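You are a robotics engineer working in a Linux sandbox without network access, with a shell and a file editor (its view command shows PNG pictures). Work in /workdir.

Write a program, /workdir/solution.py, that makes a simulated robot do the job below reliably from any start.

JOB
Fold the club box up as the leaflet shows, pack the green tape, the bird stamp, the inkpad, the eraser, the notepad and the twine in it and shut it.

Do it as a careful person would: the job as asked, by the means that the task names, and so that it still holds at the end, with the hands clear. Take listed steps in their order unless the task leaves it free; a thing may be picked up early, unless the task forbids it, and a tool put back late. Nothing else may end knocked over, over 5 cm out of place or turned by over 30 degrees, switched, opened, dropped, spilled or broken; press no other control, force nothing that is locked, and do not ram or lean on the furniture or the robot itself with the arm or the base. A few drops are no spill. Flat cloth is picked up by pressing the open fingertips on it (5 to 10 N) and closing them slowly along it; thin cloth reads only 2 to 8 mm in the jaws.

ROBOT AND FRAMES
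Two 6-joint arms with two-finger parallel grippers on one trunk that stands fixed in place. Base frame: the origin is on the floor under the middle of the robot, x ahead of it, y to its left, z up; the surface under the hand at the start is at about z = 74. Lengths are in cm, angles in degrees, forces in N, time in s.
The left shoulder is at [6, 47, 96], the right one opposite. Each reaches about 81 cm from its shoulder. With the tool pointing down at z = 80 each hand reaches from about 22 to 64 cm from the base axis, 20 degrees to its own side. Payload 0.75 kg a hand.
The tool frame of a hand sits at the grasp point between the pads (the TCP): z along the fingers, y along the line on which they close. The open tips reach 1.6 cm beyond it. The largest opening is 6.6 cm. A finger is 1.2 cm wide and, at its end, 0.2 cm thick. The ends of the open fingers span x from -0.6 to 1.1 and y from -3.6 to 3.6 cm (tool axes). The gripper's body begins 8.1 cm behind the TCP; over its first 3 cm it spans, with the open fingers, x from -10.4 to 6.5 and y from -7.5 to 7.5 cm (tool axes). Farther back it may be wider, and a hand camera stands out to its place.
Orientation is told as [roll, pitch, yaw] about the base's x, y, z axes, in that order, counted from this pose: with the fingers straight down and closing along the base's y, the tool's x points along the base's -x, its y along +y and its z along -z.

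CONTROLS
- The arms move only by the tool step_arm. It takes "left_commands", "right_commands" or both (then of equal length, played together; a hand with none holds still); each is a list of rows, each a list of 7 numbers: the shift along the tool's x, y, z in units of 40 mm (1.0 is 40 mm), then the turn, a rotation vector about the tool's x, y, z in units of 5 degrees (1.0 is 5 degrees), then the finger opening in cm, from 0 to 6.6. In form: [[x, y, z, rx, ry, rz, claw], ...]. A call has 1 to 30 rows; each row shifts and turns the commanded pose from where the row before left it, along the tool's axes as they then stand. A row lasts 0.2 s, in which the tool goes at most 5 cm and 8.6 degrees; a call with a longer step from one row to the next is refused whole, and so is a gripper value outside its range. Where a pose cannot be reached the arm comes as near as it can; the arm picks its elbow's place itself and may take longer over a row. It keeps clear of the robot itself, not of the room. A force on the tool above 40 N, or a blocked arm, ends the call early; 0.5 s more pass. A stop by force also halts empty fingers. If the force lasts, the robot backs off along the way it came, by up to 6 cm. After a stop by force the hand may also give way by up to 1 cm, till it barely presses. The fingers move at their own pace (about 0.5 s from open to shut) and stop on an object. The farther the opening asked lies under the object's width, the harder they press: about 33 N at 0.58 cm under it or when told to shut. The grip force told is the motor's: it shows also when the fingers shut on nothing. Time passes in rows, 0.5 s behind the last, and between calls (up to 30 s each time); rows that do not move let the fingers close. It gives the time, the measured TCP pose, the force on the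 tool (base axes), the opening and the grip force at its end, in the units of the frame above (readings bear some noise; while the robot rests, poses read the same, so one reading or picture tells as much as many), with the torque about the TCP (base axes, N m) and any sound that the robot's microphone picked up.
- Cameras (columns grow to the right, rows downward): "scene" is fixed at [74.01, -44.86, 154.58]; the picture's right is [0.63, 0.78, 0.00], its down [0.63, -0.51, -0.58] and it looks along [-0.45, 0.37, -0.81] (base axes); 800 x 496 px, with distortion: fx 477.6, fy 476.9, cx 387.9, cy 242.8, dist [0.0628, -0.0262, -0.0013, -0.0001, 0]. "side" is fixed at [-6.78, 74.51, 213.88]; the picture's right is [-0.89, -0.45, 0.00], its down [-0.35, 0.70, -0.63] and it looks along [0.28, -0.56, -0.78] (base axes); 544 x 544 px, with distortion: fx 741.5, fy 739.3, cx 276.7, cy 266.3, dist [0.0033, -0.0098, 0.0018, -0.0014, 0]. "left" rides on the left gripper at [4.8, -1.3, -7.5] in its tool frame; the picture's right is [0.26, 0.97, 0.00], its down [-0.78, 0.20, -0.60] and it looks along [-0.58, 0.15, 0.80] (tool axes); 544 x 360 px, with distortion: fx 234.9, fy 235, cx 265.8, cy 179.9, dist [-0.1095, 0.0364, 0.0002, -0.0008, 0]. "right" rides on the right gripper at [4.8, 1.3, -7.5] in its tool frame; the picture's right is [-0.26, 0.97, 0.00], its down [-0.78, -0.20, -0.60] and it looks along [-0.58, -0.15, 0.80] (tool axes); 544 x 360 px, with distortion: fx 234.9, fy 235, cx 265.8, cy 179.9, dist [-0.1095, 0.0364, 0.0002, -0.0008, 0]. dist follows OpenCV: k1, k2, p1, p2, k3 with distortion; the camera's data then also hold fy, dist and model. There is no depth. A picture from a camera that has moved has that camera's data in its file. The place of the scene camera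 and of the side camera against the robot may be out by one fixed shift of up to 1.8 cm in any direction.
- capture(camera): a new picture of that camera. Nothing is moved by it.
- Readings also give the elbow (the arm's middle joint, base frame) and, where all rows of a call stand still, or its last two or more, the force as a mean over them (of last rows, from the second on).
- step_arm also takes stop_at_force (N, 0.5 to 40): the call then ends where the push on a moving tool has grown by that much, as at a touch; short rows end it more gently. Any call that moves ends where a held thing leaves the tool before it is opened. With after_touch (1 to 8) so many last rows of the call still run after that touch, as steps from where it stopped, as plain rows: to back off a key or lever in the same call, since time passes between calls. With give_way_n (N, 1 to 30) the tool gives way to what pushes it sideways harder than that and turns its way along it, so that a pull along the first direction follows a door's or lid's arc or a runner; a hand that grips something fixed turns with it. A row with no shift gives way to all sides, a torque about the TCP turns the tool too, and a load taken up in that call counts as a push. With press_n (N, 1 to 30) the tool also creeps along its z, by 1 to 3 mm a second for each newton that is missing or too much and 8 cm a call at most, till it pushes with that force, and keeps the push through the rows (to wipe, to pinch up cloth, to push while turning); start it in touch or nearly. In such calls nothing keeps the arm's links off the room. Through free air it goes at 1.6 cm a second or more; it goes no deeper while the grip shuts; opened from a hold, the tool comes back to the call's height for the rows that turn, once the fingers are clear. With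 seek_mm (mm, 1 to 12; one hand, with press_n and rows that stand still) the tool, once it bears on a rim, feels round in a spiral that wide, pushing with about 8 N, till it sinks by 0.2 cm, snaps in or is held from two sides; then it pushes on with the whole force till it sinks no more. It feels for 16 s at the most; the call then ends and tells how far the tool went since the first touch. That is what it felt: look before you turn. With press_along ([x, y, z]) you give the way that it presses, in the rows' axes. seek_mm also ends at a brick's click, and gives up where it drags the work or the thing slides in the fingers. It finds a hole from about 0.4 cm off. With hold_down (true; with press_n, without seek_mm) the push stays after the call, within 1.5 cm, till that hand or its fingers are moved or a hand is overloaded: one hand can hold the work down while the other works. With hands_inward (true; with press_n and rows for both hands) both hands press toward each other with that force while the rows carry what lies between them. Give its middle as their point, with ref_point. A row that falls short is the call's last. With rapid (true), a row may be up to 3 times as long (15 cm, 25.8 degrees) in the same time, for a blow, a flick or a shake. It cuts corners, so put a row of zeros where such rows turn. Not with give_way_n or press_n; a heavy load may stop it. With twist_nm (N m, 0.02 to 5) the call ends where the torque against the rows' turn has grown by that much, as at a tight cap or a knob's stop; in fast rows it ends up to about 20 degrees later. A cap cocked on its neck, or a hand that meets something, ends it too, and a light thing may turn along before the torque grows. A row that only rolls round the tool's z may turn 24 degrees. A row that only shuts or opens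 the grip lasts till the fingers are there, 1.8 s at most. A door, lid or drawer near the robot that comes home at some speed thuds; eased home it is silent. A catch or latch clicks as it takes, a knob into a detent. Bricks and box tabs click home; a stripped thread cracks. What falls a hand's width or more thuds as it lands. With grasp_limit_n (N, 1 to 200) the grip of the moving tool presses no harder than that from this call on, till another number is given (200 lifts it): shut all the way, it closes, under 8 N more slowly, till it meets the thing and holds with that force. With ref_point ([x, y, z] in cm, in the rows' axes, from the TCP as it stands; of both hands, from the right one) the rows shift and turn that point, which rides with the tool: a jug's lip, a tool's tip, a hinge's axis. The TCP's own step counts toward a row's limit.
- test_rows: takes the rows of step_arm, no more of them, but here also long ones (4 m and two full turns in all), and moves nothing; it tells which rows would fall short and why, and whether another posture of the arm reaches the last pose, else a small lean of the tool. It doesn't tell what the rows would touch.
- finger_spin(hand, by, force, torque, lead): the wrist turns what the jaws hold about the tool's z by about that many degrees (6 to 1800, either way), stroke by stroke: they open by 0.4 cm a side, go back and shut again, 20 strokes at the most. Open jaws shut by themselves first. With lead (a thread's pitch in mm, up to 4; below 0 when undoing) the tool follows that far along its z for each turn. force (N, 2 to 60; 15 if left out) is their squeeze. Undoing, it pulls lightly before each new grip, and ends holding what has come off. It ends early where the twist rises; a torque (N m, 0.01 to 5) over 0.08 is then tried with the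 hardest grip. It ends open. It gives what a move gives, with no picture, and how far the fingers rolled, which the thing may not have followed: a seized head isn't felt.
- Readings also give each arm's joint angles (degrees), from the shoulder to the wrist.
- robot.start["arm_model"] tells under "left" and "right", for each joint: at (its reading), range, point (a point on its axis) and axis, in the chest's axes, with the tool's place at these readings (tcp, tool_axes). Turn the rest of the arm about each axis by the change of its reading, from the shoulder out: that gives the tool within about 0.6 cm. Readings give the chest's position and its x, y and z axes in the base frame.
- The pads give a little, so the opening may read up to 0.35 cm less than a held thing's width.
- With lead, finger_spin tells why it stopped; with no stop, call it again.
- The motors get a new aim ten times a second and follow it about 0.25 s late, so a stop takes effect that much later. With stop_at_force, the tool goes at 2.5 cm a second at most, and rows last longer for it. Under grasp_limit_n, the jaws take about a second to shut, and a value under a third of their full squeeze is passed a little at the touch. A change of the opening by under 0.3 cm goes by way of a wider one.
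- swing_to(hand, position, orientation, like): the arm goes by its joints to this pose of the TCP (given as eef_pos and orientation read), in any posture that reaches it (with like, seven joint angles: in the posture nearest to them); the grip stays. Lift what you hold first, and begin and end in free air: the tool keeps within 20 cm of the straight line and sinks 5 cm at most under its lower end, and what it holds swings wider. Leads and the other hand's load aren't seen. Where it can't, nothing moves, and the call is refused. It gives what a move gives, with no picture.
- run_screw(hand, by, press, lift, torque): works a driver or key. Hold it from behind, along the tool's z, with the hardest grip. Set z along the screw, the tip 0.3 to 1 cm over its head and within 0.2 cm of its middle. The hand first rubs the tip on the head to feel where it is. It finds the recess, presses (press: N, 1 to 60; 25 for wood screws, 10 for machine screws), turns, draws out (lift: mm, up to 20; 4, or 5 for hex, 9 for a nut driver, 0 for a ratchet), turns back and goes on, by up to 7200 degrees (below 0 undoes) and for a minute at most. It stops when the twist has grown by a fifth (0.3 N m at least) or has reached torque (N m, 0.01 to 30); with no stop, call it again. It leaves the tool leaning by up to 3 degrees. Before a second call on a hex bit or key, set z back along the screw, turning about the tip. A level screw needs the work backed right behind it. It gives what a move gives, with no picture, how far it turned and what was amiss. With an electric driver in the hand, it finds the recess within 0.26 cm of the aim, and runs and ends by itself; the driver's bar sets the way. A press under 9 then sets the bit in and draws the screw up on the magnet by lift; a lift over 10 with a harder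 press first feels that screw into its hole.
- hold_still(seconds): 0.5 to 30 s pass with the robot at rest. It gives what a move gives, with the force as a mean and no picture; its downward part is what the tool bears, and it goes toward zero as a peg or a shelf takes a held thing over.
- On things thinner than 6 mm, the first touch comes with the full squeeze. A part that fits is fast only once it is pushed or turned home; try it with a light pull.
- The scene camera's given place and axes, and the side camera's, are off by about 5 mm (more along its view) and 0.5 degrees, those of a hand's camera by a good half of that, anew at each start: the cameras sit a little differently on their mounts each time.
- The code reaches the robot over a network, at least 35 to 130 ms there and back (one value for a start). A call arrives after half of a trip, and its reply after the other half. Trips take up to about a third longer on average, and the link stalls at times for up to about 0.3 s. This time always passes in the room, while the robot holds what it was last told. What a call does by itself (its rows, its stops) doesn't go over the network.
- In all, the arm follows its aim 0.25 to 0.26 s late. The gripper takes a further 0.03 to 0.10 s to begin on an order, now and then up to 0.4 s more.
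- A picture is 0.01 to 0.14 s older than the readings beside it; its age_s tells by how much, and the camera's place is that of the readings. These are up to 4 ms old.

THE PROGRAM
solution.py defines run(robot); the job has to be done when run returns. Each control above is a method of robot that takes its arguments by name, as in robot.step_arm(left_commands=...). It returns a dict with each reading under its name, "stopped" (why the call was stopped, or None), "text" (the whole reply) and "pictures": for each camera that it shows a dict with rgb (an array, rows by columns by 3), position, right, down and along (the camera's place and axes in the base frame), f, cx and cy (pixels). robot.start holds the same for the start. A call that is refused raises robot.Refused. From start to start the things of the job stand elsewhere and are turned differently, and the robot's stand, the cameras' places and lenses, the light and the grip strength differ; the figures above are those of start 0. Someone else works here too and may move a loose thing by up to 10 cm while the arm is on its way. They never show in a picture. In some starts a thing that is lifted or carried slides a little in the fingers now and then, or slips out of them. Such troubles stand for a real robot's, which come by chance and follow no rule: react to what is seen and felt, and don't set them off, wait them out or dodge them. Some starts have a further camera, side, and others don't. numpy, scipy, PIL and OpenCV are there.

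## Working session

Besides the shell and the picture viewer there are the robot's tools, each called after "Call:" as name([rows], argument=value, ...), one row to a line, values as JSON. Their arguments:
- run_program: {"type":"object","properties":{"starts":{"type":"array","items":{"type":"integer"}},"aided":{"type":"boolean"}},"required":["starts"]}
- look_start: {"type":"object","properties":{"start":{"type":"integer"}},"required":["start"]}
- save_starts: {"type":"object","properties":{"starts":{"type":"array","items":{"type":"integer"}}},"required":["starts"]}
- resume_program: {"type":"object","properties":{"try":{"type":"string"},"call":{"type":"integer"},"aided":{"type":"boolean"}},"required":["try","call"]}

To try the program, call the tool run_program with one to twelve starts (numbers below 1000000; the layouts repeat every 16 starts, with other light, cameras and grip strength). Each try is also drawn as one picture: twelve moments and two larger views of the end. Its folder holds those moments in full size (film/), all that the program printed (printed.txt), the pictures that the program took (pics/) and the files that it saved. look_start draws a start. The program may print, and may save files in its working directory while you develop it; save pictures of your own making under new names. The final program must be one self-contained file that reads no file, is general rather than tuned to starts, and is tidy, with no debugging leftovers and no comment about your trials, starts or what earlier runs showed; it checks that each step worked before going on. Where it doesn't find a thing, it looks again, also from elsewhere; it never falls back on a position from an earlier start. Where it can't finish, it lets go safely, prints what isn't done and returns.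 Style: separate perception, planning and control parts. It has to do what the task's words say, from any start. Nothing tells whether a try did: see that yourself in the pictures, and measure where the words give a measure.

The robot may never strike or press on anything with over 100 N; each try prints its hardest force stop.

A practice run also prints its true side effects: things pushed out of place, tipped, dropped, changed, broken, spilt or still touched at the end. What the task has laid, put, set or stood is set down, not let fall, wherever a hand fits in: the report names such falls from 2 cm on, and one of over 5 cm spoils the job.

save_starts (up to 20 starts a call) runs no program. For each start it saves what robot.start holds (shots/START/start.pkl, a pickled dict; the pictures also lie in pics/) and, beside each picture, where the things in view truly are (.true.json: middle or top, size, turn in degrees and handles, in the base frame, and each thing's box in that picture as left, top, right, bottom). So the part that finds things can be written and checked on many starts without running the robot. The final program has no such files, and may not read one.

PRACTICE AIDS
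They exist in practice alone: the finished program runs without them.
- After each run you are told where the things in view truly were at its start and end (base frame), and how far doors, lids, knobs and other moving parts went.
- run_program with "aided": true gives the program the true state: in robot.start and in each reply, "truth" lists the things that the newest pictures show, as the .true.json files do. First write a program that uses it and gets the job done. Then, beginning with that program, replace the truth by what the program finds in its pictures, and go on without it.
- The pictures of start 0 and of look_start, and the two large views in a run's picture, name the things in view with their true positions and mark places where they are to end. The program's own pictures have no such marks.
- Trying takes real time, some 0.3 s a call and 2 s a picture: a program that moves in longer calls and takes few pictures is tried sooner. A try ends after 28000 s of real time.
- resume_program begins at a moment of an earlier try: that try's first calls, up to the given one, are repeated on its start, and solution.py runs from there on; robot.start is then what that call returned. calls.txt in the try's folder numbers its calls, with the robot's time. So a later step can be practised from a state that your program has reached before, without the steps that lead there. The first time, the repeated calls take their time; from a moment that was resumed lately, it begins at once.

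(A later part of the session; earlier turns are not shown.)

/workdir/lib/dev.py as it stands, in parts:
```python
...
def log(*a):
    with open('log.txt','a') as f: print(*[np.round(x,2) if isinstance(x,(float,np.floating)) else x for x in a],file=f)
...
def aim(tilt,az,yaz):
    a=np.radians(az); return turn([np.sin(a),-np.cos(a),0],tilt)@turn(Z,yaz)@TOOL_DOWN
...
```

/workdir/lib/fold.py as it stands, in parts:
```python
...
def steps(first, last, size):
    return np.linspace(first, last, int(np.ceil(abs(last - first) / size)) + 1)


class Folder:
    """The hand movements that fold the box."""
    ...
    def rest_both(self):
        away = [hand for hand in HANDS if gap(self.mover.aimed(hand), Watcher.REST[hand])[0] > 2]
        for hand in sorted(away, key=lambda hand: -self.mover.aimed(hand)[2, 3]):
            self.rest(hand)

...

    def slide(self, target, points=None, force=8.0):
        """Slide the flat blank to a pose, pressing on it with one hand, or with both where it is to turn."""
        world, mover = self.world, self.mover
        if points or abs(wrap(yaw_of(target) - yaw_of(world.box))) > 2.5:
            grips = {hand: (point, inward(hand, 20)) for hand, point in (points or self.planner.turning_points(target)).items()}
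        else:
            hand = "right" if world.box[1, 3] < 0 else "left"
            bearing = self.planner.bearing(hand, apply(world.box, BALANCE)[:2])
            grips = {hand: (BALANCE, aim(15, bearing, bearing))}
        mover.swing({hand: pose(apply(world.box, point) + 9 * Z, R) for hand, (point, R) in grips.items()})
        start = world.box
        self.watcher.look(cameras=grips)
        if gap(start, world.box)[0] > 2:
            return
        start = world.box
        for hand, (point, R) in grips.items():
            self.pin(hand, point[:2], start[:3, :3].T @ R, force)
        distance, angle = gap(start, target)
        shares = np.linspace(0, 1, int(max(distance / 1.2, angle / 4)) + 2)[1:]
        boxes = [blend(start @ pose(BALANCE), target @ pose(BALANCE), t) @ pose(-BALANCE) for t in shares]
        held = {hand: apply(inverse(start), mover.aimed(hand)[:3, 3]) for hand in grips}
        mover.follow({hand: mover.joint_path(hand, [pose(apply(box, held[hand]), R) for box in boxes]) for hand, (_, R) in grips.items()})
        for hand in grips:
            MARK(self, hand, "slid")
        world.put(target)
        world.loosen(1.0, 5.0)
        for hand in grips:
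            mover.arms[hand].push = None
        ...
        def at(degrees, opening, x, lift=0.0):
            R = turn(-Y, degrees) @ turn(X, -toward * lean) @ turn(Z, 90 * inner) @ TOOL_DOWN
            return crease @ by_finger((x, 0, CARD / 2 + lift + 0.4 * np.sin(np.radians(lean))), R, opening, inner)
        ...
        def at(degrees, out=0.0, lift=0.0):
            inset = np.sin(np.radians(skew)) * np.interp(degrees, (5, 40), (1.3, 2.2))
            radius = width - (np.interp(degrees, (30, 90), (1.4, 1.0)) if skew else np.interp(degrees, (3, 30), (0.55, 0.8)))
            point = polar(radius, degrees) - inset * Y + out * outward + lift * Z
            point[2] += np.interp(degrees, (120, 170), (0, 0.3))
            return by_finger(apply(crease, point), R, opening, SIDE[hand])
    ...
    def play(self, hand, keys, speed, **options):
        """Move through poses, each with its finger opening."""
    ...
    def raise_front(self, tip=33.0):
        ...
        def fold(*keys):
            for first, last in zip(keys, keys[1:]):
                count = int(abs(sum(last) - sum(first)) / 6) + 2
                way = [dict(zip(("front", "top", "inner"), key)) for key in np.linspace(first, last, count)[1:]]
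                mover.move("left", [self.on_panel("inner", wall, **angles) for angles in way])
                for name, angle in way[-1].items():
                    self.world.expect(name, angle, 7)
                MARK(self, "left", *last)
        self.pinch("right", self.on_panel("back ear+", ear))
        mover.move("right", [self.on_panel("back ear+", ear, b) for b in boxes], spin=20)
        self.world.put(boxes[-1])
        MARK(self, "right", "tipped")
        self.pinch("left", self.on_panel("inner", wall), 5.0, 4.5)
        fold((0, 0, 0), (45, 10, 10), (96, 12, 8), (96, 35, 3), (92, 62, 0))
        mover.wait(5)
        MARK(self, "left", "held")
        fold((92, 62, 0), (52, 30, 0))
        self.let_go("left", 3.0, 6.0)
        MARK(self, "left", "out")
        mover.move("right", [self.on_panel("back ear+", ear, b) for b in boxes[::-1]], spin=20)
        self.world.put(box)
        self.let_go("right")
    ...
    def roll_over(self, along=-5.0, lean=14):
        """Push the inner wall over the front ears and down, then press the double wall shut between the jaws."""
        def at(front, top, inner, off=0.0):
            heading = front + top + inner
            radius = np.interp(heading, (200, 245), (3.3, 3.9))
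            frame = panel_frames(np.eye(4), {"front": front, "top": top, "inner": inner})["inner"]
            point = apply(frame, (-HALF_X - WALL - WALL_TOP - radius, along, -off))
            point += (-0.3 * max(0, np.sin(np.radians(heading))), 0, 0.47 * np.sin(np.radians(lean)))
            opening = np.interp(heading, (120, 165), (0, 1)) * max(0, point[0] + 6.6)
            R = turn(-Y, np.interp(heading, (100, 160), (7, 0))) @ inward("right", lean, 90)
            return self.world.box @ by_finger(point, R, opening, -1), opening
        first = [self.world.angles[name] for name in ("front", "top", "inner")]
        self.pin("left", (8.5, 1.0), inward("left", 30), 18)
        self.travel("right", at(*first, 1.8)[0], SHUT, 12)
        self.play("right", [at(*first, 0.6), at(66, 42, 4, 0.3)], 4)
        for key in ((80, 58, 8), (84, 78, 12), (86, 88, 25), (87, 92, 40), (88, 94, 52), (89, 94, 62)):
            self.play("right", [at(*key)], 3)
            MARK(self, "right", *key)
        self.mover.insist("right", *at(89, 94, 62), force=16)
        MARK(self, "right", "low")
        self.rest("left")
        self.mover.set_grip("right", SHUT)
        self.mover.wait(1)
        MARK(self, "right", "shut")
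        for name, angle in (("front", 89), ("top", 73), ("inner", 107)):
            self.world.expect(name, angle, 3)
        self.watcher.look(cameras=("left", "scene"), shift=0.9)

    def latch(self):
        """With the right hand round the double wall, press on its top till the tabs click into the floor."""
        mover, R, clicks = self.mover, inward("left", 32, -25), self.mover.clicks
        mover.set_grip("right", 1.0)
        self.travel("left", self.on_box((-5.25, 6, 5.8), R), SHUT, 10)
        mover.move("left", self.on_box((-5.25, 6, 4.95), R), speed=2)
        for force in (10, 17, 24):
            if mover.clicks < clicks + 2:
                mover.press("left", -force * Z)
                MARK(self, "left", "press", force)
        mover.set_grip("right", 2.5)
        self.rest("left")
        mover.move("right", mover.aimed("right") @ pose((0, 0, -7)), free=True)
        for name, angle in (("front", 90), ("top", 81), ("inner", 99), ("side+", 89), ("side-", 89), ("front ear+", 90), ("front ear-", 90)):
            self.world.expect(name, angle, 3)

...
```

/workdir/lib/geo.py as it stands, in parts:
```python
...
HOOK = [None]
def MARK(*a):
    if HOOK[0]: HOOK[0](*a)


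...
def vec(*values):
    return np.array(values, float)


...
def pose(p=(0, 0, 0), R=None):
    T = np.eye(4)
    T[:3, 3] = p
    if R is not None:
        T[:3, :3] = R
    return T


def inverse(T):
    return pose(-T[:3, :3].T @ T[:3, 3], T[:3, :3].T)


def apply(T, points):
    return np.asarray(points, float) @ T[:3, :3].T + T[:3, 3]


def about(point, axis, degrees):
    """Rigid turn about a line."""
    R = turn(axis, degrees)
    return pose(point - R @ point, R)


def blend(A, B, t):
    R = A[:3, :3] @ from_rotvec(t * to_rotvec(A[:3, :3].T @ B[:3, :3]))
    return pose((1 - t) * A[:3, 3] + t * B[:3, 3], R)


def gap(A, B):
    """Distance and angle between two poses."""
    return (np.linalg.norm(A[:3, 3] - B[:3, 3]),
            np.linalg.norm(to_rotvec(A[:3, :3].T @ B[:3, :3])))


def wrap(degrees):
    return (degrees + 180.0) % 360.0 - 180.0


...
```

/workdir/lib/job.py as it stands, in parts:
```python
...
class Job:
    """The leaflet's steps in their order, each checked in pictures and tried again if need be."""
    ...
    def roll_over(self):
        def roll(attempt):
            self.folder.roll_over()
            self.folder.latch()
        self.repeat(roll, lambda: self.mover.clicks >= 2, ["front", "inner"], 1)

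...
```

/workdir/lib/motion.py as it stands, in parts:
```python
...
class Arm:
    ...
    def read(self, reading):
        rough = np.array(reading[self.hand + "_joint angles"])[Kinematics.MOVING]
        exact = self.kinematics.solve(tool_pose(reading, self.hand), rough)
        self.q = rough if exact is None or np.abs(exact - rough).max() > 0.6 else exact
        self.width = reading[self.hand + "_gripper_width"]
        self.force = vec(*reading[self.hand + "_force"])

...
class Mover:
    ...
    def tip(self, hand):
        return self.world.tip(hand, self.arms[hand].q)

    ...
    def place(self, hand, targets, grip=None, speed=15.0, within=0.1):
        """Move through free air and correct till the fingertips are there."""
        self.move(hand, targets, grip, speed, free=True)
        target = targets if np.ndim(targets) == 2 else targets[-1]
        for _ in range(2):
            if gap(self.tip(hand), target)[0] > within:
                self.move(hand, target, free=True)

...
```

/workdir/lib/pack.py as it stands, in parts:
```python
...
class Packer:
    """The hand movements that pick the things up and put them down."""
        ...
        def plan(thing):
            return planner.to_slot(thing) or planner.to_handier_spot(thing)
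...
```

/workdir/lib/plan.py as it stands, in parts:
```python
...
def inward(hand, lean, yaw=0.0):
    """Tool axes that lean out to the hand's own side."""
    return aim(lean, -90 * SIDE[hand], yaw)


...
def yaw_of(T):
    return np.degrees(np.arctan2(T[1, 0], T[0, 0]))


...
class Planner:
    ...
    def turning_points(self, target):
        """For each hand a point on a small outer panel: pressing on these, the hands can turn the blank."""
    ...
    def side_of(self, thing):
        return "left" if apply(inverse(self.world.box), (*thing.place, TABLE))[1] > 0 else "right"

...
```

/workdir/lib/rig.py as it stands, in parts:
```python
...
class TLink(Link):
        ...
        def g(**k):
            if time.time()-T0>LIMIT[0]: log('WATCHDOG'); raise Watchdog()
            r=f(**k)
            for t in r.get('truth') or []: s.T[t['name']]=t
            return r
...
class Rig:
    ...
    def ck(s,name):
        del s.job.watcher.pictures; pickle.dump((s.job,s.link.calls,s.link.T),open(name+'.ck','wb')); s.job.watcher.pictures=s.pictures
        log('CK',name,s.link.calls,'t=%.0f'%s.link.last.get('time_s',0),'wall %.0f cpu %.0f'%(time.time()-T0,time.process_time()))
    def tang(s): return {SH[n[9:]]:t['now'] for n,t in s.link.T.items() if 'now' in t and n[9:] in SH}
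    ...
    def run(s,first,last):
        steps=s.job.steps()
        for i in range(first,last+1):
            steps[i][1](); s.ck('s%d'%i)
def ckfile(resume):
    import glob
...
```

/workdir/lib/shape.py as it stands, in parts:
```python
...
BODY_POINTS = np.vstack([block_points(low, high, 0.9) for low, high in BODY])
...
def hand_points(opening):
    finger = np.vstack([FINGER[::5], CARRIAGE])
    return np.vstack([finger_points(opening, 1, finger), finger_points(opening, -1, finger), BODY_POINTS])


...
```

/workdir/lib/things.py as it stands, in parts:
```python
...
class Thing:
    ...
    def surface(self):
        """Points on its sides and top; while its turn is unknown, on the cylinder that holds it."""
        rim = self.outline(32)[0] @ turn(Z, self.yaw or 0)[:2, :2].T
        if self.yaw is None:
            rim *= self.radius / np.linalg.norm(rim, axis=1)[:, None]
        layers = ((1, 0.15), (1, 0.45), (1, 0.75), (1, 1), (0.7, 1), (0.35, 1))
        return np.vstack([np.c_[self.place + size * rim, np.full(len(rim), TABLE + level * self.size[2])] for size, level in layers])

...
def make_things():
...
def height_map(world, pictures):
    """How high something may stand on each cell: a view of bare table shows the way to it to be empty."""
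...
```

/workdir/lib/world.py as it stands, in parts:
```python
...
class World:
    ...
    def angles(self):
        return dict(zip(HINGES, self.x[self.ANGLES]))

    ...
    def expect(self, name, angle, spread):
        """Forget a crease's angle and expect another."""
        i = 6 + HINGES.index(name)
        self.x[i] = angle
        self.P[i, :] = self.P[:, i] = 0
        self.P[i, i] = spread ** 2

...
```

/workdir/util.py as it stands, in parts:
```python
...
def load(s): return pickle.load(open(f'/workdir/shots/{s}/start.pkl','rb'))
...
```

```bash
cd /workdir; grep "search notepad" runs/051_start1/log.txt | head -2; cat > dry.py <<'E'
import sys; sys.path[:0]=['lib']
from util import *
from dev import *
from job import *
import geo
class DryMover(Mover):
    def follow(s,paths,grips=None,free=False,**o):
        for h,path in paths.items():
            a=s.arms[h]; g=list(np.atleast_1d((grips or {}).get(h,a.grip))); g=(g+g[-1:]*len(path))[:len(path)]
            if 'grasp_limit_n' in o and g[-1]==0: g=[6.1]*len(path)
            for i,(q,w) in enumerate(zip(path,g)):
                a.q=a.aim=q; a.width=a.grip=w
                if w==0 and s.packing: a.width=3
                if i%3==0 or i==len(path)-1: s.scan(h)
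            s.rows+=len(path)+3
    def scan(s,h):
        W=s.world; T=s.tip(h); p=apply(T,hand_points(s.arms[h].width)[::2]); o=OTHER[h]; nb=len(BODY_POINTS)//2
        v={'reach':60.5-np.linalg.norm(apply(T,[-.6,0,-21.6])-W.kinematics[h].shoulder),'plat':np.hypot(np.maximum(p[:,0]-17,0),np.maximum(p[:,2]-83.3,0)).min(),
           'body':p[-nb:,2].min()-74,'hands':cKDTree(apply(s.tip(o),hand_points(s.arms[o].width)[::3])).query(p[::3])[0].min(),'room':s.J.planner.room.query(p)[0].min(),'q4':s.arms[h].q[4]}
        if not s.packing: v['things']=cKDTree(np.vstack([t.surface() for t in s.J.watcher.things])).query(p)[0].min()
        for k,x in v.items(): s.worst[k]=min(x,s.worst.get(k,99))
    def wait(s,t): s.rows+=5*t
    def press(s,h,f,**o): s.clicks+=1
class DryWatcher(Watcher):
    def __init__(s,W,M,things): s.world,s.mover,s.things=W,M,things
    def look(s,*a,**k): return True
    def locate(s,t,h): t.yaw=t.yaw if t.yaw is not None else 10.; return True
def make(n):
    W,pics,close,T=pickle.load(open('data/survey%d.pk'%n,'rb')); st=load(n); things=make_things()
    for t in things: t.place=vec(*T[t.name]['centre'][:2]); t.yaw=T[t.name]['yaw']
    J=Job.__new__(Job); J.world=W; M=J.mover=DryMover(None,W,st); M.worst={}; M.rows=0; M.J=J; M.packing=False
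    J.watcher=DryWatcher(W,M,things); J.planner=Planner(W,things,height_map(W,pics))
    J.packer=Packer(W,M,J.watcher,J.planner); J.folder=Folder(W,M,J.watcher,J.planner); J.folder.rest_both(); M.worst={}; M.rows=0
    return J
if __name__=='__main__':
  for n in map(int,sys.argv[1:]):
    J=make(n); M=J.mover; W=J.world
    def hook(who,tag,*a):
        if tag=='plan': M.packing=True; hook.last=a
        if tag=='down': x=hook.last[1]; print('    ',a[0],x.grasp.hand,round(x.grasp.heading),x.grasp.lean,x.place.round(1),round(x.heading),x.slot)
        if tag in HANDS and a[0] in('slid','pressed','pinched'): M.packing=False
        if tag in HANDS and a[0]=='slid': print('    slid',tag,W.x[[0,1,5]],M.tip(tag)[:2,3])
    geo.HOOK[0]=hook
    for name,step in J.steps()[1:]:
        t0=time.time()
        if 'raising' in name: pass
        try: step()
        except Trouble as e: print('   TROUBLE',e)
        if 'shut' in name: pass
        if 'flap' in name: W.expect('flap',72,3)
        print(n,name,'%ds'%(M.rows/5),'cpu %.0f'%(time.time()-t0),' '.join('%s %.1f'%kv for kv in M.worst.items())); M.worst={}; M.rows=0
E
python - <<'E'
s=open('/workdir/lib/fold.py').read()
s=s.replace('''        distance, angle = gap(start, target)
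        shares = np.linspace(0, 1, int(max(distance / 1.2, angle / 4)) + 2)[1:]
        boxes = [blend(start @ pose(BALANCE), target @ pose(BALANCE), t)''','''        beyond = target @ about(BALANCE, Z, 5.0 * np.sign(change) * (len(grips) - 1))
        distance, angle = gap(start, beyond)
        shares = np.linspace(0, 1, int(max(distance / 1.2, angle / 4)) + 2)[1:]
        boxes = [blend(start @ pose(BALANCE), beyond @ pose(BALANCE), t)''')
s=s.replace('''    def slide(self, target, points=None, force=8.0):''','''    def slide(self, target):''')
s=s.replace('''        if points or abs(wrap(yaw_of(target) - yaw_of(world.box))) > 2.5:
            grips = {hand: (point, inward(hand, 20)) for hand, point in (points or self.planner.turning_points(target)).items()}
''','''        change = wrap(yaw_of(target) - yaw_of(world.box))
        if abs(change) > 3.5 and gap(world.box @ pose(BALANCE), target @ pose(BALANCE))[0] < 6:
            grips = {hand: (point, inward(hand, 20)) for hand, point in self.planner.turning_points(target).items()}
''')
s=s.replace('''            grips = {hand: (BALANCE, aim(15, bearing, bearing))}
''','''            grips, target = {hand: (BALANCE, aim(15, bearing, bearing))}, target @ about(BALANCE, Z, -change)
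''')
s=s.replace("start[:3, :3].T @ R, force)","start[:3, :3].T @ R, 9.0)")
open('/workdir/lib/fold.py','w').write(s)
E
(timeout 280 python dry.py 16 29 > d1.txt 2>&1 &); timeout 280 python dry.py 26 24 > d2.txt 2>&1; sleep 5; cat d1.txt d2.txt
```

```text
14 search notepad [39.  14.2] 0.48 | [39.2, 13.6, 74.8] 123.0 
     green tape left -60 12 [28. 16.] -90 None
     eraser left -42 12 [40.  20.5] -3 None
    slid right [ 38.83 -12.04   6.08] [39.5 -5.9]
16 laying the blank out 56s cpu 6 reach 9.9 plat 3.5 body 7.4 hands 3.3 room 1.8 q4 8.7 things 6.0
16 folding the sides 81s cpu 6 reach 3.1 plat 11.2 body 3.7 hands 5.2 room 5.1 q4 23.0 things 2.7
16 folding the ears 133s cpu 11 reach 3.0 plat 2.9 body 4.5 hands 3.7 room 4.8 q4 22.0 things 6.7
16 raising the front wall 47s cpu 4 reach 5.3 plat 1.6 body 8.0 hands 3.9 room 6.3 q4 22.4 things 8.2
16 rolling the front wall over 0s cpu 0 
16 folding the back wall 33s cpu 3 reach 3.0 plat 4.0 body 3.8 hands 3.7 room 6.3 q4 32.4 things 8.5
16 folding the lid's flap 40s cpu 2 reach 4.7 plat 11.4 body 3.6 hands 6.0 room 0.6 q4 32.4 things 6.2
16 folding the lid's wings 81s cpu 5 reach 1.9 plat 12.2 body 3.7 hands 5.9 room 4.7 q4 30.7 things 2.2
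16 setting the box on its floor 15s cpu 2 reach 12.9 plat 3.2 body 10.8 hands 20.0 room 17.9 q4 39.7 things 12.6
     green tape left -90 12 [34.   3.4] -3 front left
     bird stamp right -75 12 [37.9 -6.4] -3 back right
     inkpad right 60 12 [33.5 -6.2] -3 front right
     eraser left 10 12 [38.1 -1.8] -3 back middle
     notepad left -13 12 [38.4  3. ] -3 back left
     twine right 0 12 [33.7 -1.4] -3 front middle
16 packing the things 123s cpu 19 reach 4.1 plat 3.5 body 8.7 hands 10.5 room 2.0 q4 25.2
16 shutting the lid 38s cpu 3 reach 5.4 plat 6.5 body 5.2 hands 4.8 room 2.8 q4 27.2 things 2.4
     green tape left -60 12 [27.5 15. ] -91 None
     eraser right 29 42 [ 46. -41.] -61 None
     notepad left -105 12 [55. 13.] 0 None
    slid right [ 34.54 -20.48  -8.53] [38.  -5.9]
    slid left [35.03 -5.45 -8.53] [25.71  3.88]
    slid right [35.03 -5.45 -8.53] [ 52.68 -14.67]
29 laying the blank out 97s cpu 15 reach 4.0 plat 2.8 body 3.5 hands 4.0 room 0.0 q4 10.4 things 3.5
29 folding the sides 81s cpu 5 reach 3.9 plat 11.3 body 3.7 hands 5.2 room 0.1 q4 26.0 things 3.4
29 folding the ears 133s cpu 9 reach 3.3 plat 2.2 body 4.5 hands 3.7 room 1.5 q4 19.3 things 5.1
29 raising the front wall 46s cpu 3 reach 6.3 plat 1.2 body 8.0 hands 4.0 room 1.6 q4 26.5 things 7.2
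29 rolling the front wall over 0s cpu 0 
29 folding the back wall 32s cpu 2 reach 3.0 plat 4.0 body 3.8 hands 3.7 room 0.9 q4 32.3 things 3.8
29 folding the lid's flap 40s cpu 1 reach 4.7 plat 11.4 body 3.6 hands 6.0 room 0.1 q4 32.3 things 7.6
29 folding the lid's wings 81s cpu 4 reach 1.9 plat 12.2 body 3.7 hands 5.9 room 0.2 q4 30.7 things 4.0
29 setting the box on its floor 15s cpu 2 reach 12.9 plat 3.2 body 10.8 hands 20.0 room 11.9 q4 39.5 things 12.8
     green tape left -90 12 [34.   3.4] -3 front left
     bird stamp right 76 12 [37.9 -6.4] -3 back right
     inkpad right 95 12 [33.5 -6.2] -3 front right
     eraser right 10 12 [38.1 -1.8] -3 back middle
     notepad left 10 12 [38.4  3. ] -3 back left
     twine right 0 12 [33.7 -1.4] -3 front middle
29 packing the things 125s cpu 20 reach 3.6 plat 2.1 body 8.7 hands 10.5 room 1.3 q4 13.7
29 shutting the lid 38s cpu 2 reach 5.4 plat 6.5 body 5.2 hands 4.8 room 0.1 q4 27.4 things 2.4
     twine right 15 12 [ 55.5 -32.5] 16 None
     bird stamp right -17 12 [ 48. -36.] 15 None
     inkpad right -44 12 [ 55.  -40.5] 8 None
     eraser right 128 24 [ 26.5 -32.5] 105 None
     notepad right 57 24 [ 34.5 -36.5] 90 None
    slid left [  44.16   -6.33 -140.68] [30.44  2.63]
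    slid right [  44.16   -6.33 -140.68] [ 42.63 -27.29]
    slid left [ 42.16  -5.   -93.12] [26.36 -9.36]
    slid right [ 42.16  -5.   -93.12] [ 56.66 -20.55]
    slid left [ 39.9   -5.86 -45.56] [27.21  3.88]
    slid right [ 39.9   -5.86 -45.56] [ 54.18 -14.67]
26 laying the blank out 155s cpu 23 reach 3.6 plat 2.7 body 6.7 hands 1.6 room 0.6 q4 13.3 things 3.7
26 folding the sides 81s cpu 7 reach 3.1 plat 12.2 body 3.7 hands 5.2 room 8.1 q4 27.4 things 2.3
26 folding the ears 133s cpu 10 reach 2.3 plat 3.5 body 4.5 hands 3.7 room 5.3 q4 17.4 things 9.1
26 raising the front wall 46s cpu 3 reach 5.4 plat 2.7 body 8.0 hands 4.0 room 11.4 q4 27.7 things 11.9
26 rolling the front wall over 0s cpu 0 
26 folding the back wall 33s cpu 2 reach 3.0 plat 4.0 body 3.8 hands 3.7 room 5.0 q4 33.9 things 10.3
26 folding the lid's flap 40s cpu 2 reach 4.7 plat 11.4 body 3.6 hands 6.0 room 1.9 q4 33.9 things 6.2
26 folding the lid's wings 81s cpu 4 reach 1.9 plat 12.2 body 3.7 hands 5.9 room 6.7 q4 28.7 things 3.3
26 setting the box on its floor 15s cpu 2 reach 12.9 plat 3.2 body 10.8 hands 20.0 room 18.0 q4 35.9 things 11.7
     green tape left -30 12 [34.   3.4] -3 front left
     bird stamp right 10 12 [37.9 -6.4] -3 back right
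     inkpad right 10 12 [33.5 -6.2] -3 front right
     eraser right 10 0 [ 29.5 -29. ] 2 None
     eraser right 10 12 [38.1 -1.8] -3 back middle
     notepad right 100 12 [33.7 -1.4] -3 front middle
     twine right 15 12 [ 52.5 -32. ] 18 None
     twine right 15 12 [ 53. -35.] 14 None
     twine right 15 12 [ 52.5 -38. ] 11 None
     twine right 15 12 [ 53. -35.] 14 None
     twine right 15 12 [ 52.5 -38. ] 11 None
   TROUBLE the twine could not be packed
26 packing the things 193s cpu 51 reach 6.8 plat 3.4 body 8.5 hands 10.5 room 3.7 q4 12.6
26 shutting the lid 38s cpu 3 reach 5.4 plat 6.5 body 5.2 hands 4.8 room 3.7 q4 28.5 things 2.4
     eraser left -29 34 [55. 13.] -70 None
     green tape left -60 12 [28. 16.] -90 None
    slid right [ 30.11  -8.11 -22.82] [39.5 -5.9]
    slid left [ 36.73  -4.73 -22.82] [27.21  3.88]
    slid right [ 36.73  -4.73 -22.82] [ 54.18 -14.67]
24 laying the blank out 73s cpu 7 reach 5.2 plat 3.5 body 5.0 hands 6.2 room 0.1 q4 12.4 things 4.4
24 folding the sides 81s cpu 6 reach 3.1 plat 12.2 body 3.7 hands 5.2 room 6.6 q4 27.8 things 2.1
24 folding the ears 133s cpu 10 reach 2.3 plat 3.5 body 4.5 hands 3.7 room 2.8 q4 20.5 things 3.9
24 raising the front wall 46s cpu 3 reach 5.4 plat 2.7 body 8.0 hands 4.0 room 7.4 q4 26.4 things 7.5
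24 rolling the front wall over 0s cpu 0 
24 folding the back wall 33s cpu 3 reach 3.0 plat 4.0 body 3.8 hands 3.7 room 3.5 q4 32.9 things 4.1
24 folding the lid's flap 40s cpu 2 reach 4.7 plat 11.4 body 3.6 hands 6.0 room 0.1 q4 32.9 things 4.2
24 folding the lid's wings 81s cpu 5 reach 1.9 plat 12.2 body 3.7 hands 5.9 room 4.8 q4 31.2 things 2.5
24 setting the box on its floor 15s cpu 1 reach 13.0 plat 3.2 body 10.8 hands 20.0 room 14.9 q4 39.3 things 11.1
     green tape left -90 12 [34.   3.4] -3 front left
     bird stamp right -29 12 [37.9 -6.4] -3 back right
     inkpad right -45 12 [33.5 -6.2] -3 front right
     eraser left 10 12 [38.1 -1.8] -3 back middle
     notepad left 11 12 [38.4  3. ] -3 back left
     twine right 60 12 [33.7 -1.4] -3 front middle
24 packing the things 122s cpu 14 reach 3.6 plat 3.1 body 8.7 hands 10.5 room 1.4 q4 13.5
24 shutting the lid 38s cpu 3 reach 5.4 plat 6.5 body 5.2 hands 4.8 room 0.1 q4 27.3 things 2.4
```

```bash
cd /workdir; python - <<'E'
s=open('lib/plan.py').read()
s=s.replace('''"left" if apply(inverse(self.world.box), (*thing.place, TABLE))[1] > 0 else "right"''','''"left" if thing.place[1] > self.fold_pose[1, 3] else "right"''')
open('lib/plan.py','w').write(s)
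s=open('lib/fold.py').read()
s=s.replace('''        self.play("right", [at(*first, 0.6), at(66, 42, 4, 0.3)], 4)
        for key in ((80, 58, 8), (84, 78, 12), (86, 88, 25), (87, 92, 40), (88, 94, 52), (89, 94, 62)):
            self.play("right", [at(*key)], 3)
            MARK(self, "right", *key)
''','''        keys = [(66, 42, 4, 0.3), (80, 58, 8), (84, 78, 12), (86, 88, 25), (87, 92, 40), (88, 94, 52), (89, 94, 62)]
        for key in [(*first, 0.6)] + [key for key in keys if sum(key) > sum(first)]:
            self.play("right", [at(*key)], 3.5 if len(key) > 3 else 3)
            MARK(self, "right", *key)
''')
s=s.replace('''        fold((0, 0, 0), (45, 10, 10), (96, 12, 8),''','''        fold([self.world.angles[name] for name in ("front", "top", "inner")], (45, 10, 10), (96, 12, 8),''')
s=s.replace('''        mover, R, clicks = self.mover, inward("left", 32, -25), self.mover.clicks
''','''        mover, R = self.mover, inward("left", 32, -25)
''').replace("if mover.clicks < clicks + 2:","if mover.clicks < 2:")
open('lib/fold.py','w').write(s)
s=open('lib/job.py').read()
s=s.replace('''["front", "inner"], 1)''','''["front", "top", "inner"], 2)''')
open('lib/job.py','w').write(s)
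s=open('lib/rig.py').read()
s=s.replace('''            steps[i][1](); s.ck('s%d'%i)
''','''            try: steps[i][1]()
            except Trouble as e:
                A=s.tang(); g=lambda k:A.get(k,0); log('FAILED',steps[i][0],e,A)
                ok={2:min(g('side+'),g('side-'))>72,3:min(g(k) for k in HINGES if 'ear' in k)>75,4:g('front')>30,5:g('inner')>95,6:g('back')>30,7:g('flap')>50,8:min(g('wing+'),g('wing-'))>78}.get(i)
                if not ok: raise
                for k,v in A.items(): s.W.expect(k,v,3)
                s.job.folder.rest_both(); s.job.watcher.look()
            s.ck('s%d'%i)
''')
open('lib/rig.py','w').write(s)
s=open('dry.py').read()
s=s.replace("s.clicks+=1","s.clicks+=int(s.world.angles['inner']>90)")
open('dry.py','w').write(s)
E
cat > solution.py <<'E'
import sys; sys.path[:0]=['/workdir/lib','/workdir']
from rig import *
@guard
def run(robot):
    LIMIT[0]=2500
    Rig(robot).run(0,11)
E
df -h /workdir | tail -1; du -sh runs; rm -f runs/051_start13/look[0-9][1-9][0-9]*.pk runs/051_start13/look[1-9]*.pk; rm -rf runs/051_start13/pics; timeout 200 python dry.py 26 | cut -c1-150 | grep -v -e ears -e sides
```

```text
/dev/vda        252G  4.3G   77G   6% /
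2.6G	runs
     eraser left -142 24 [26.5 17. ] -126 None
     notepad left -33 12 [32.5 23. ] -42 None
     twine right 15 12 [ 55.5 -32.5] 16 None
     bird stamp right -17 12 [ 48. -36.] 15 None
     inkpad right -44 12 [ 55.  -40.5] 8 None
    slid left [  44.16   -6.33 -140.68] [30.44  2.63]
    slid right [  44.16   -6.33 -140.68] [ 42.63 -27.29]
    slid left [ 42.16  -5.   -93.12] [26.36 -9.36]
    slid right [ 42.16  -5.   -93.12] [ 56.66 -20.55]
    slid left [ 39.9   -5.86 -45.56] [27.21  3.88]
    slid right [ 39.9   -5.86 -45.56] [ 54.18 -14.67]
26 laying the blank out 148s cpu 16 reach 3.6 plat 3.4 body 6.7 hands 10.2 room 0.6 q4 13.3 things 3.7
26 raising the front wall 46s cpu 2 reach 5.4 plat 2.7 body 8.0 hands 4.0 room 11.4 q4 27.7 things 8.3
26 rolling the front wall over 38s cpu 2 reach 3.7 plat 5.9 body 4.9 hands 2.2 room 8.5 q4 27.0 things 9.3
26 folding the back wall 33s cpu 2 reach 3.0 plat 4.0 body 3.8 hands 3.7 room 5.0 q4 33.9 things 10.3
26 folding the lid's flap 40s cpu 2 reach 4.7 plat 11.4 body 3.6 hands 6.0 room 1.9 q4 33.9 things 6.2
26 folding the lid's wings 81s cpu 4 reach 1.9 plat 12.2 body 3.7 hands 5.9 room 6.7 q4 28.7 things 3.3
26 setting the box on its floor 15s cpu 1 reach 12.9 plat 3.2 body 10.8 hands 20.0 room 18.0 q4 35.9 things 14.9
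     green tape left -30 12 [34.   3.4] -3 front left
     bird stamp right 10 12 [37.9 -6.4] -3 back right
     inkpad right 10 12 [33.5 -6.2] -3 front right
     eraser left -170 12 [38.1 -1.8] -3 back middle
     notepad left 10 12 [38.4  3. ] -3 back left
     twine right 15 12 [33.7 -1.4] -3 front middle
26 packing the things 124s cpu 13 reach 4.0 plat 4.6 body 8.7 hands 10.5 room 2.0 q4 25.5
26 shutting the lid 38s cpu 2 reach 5.4 plat 6.5 body 5.2 hands 4.8 room 3.7 q4 28.5 things 2.4
```

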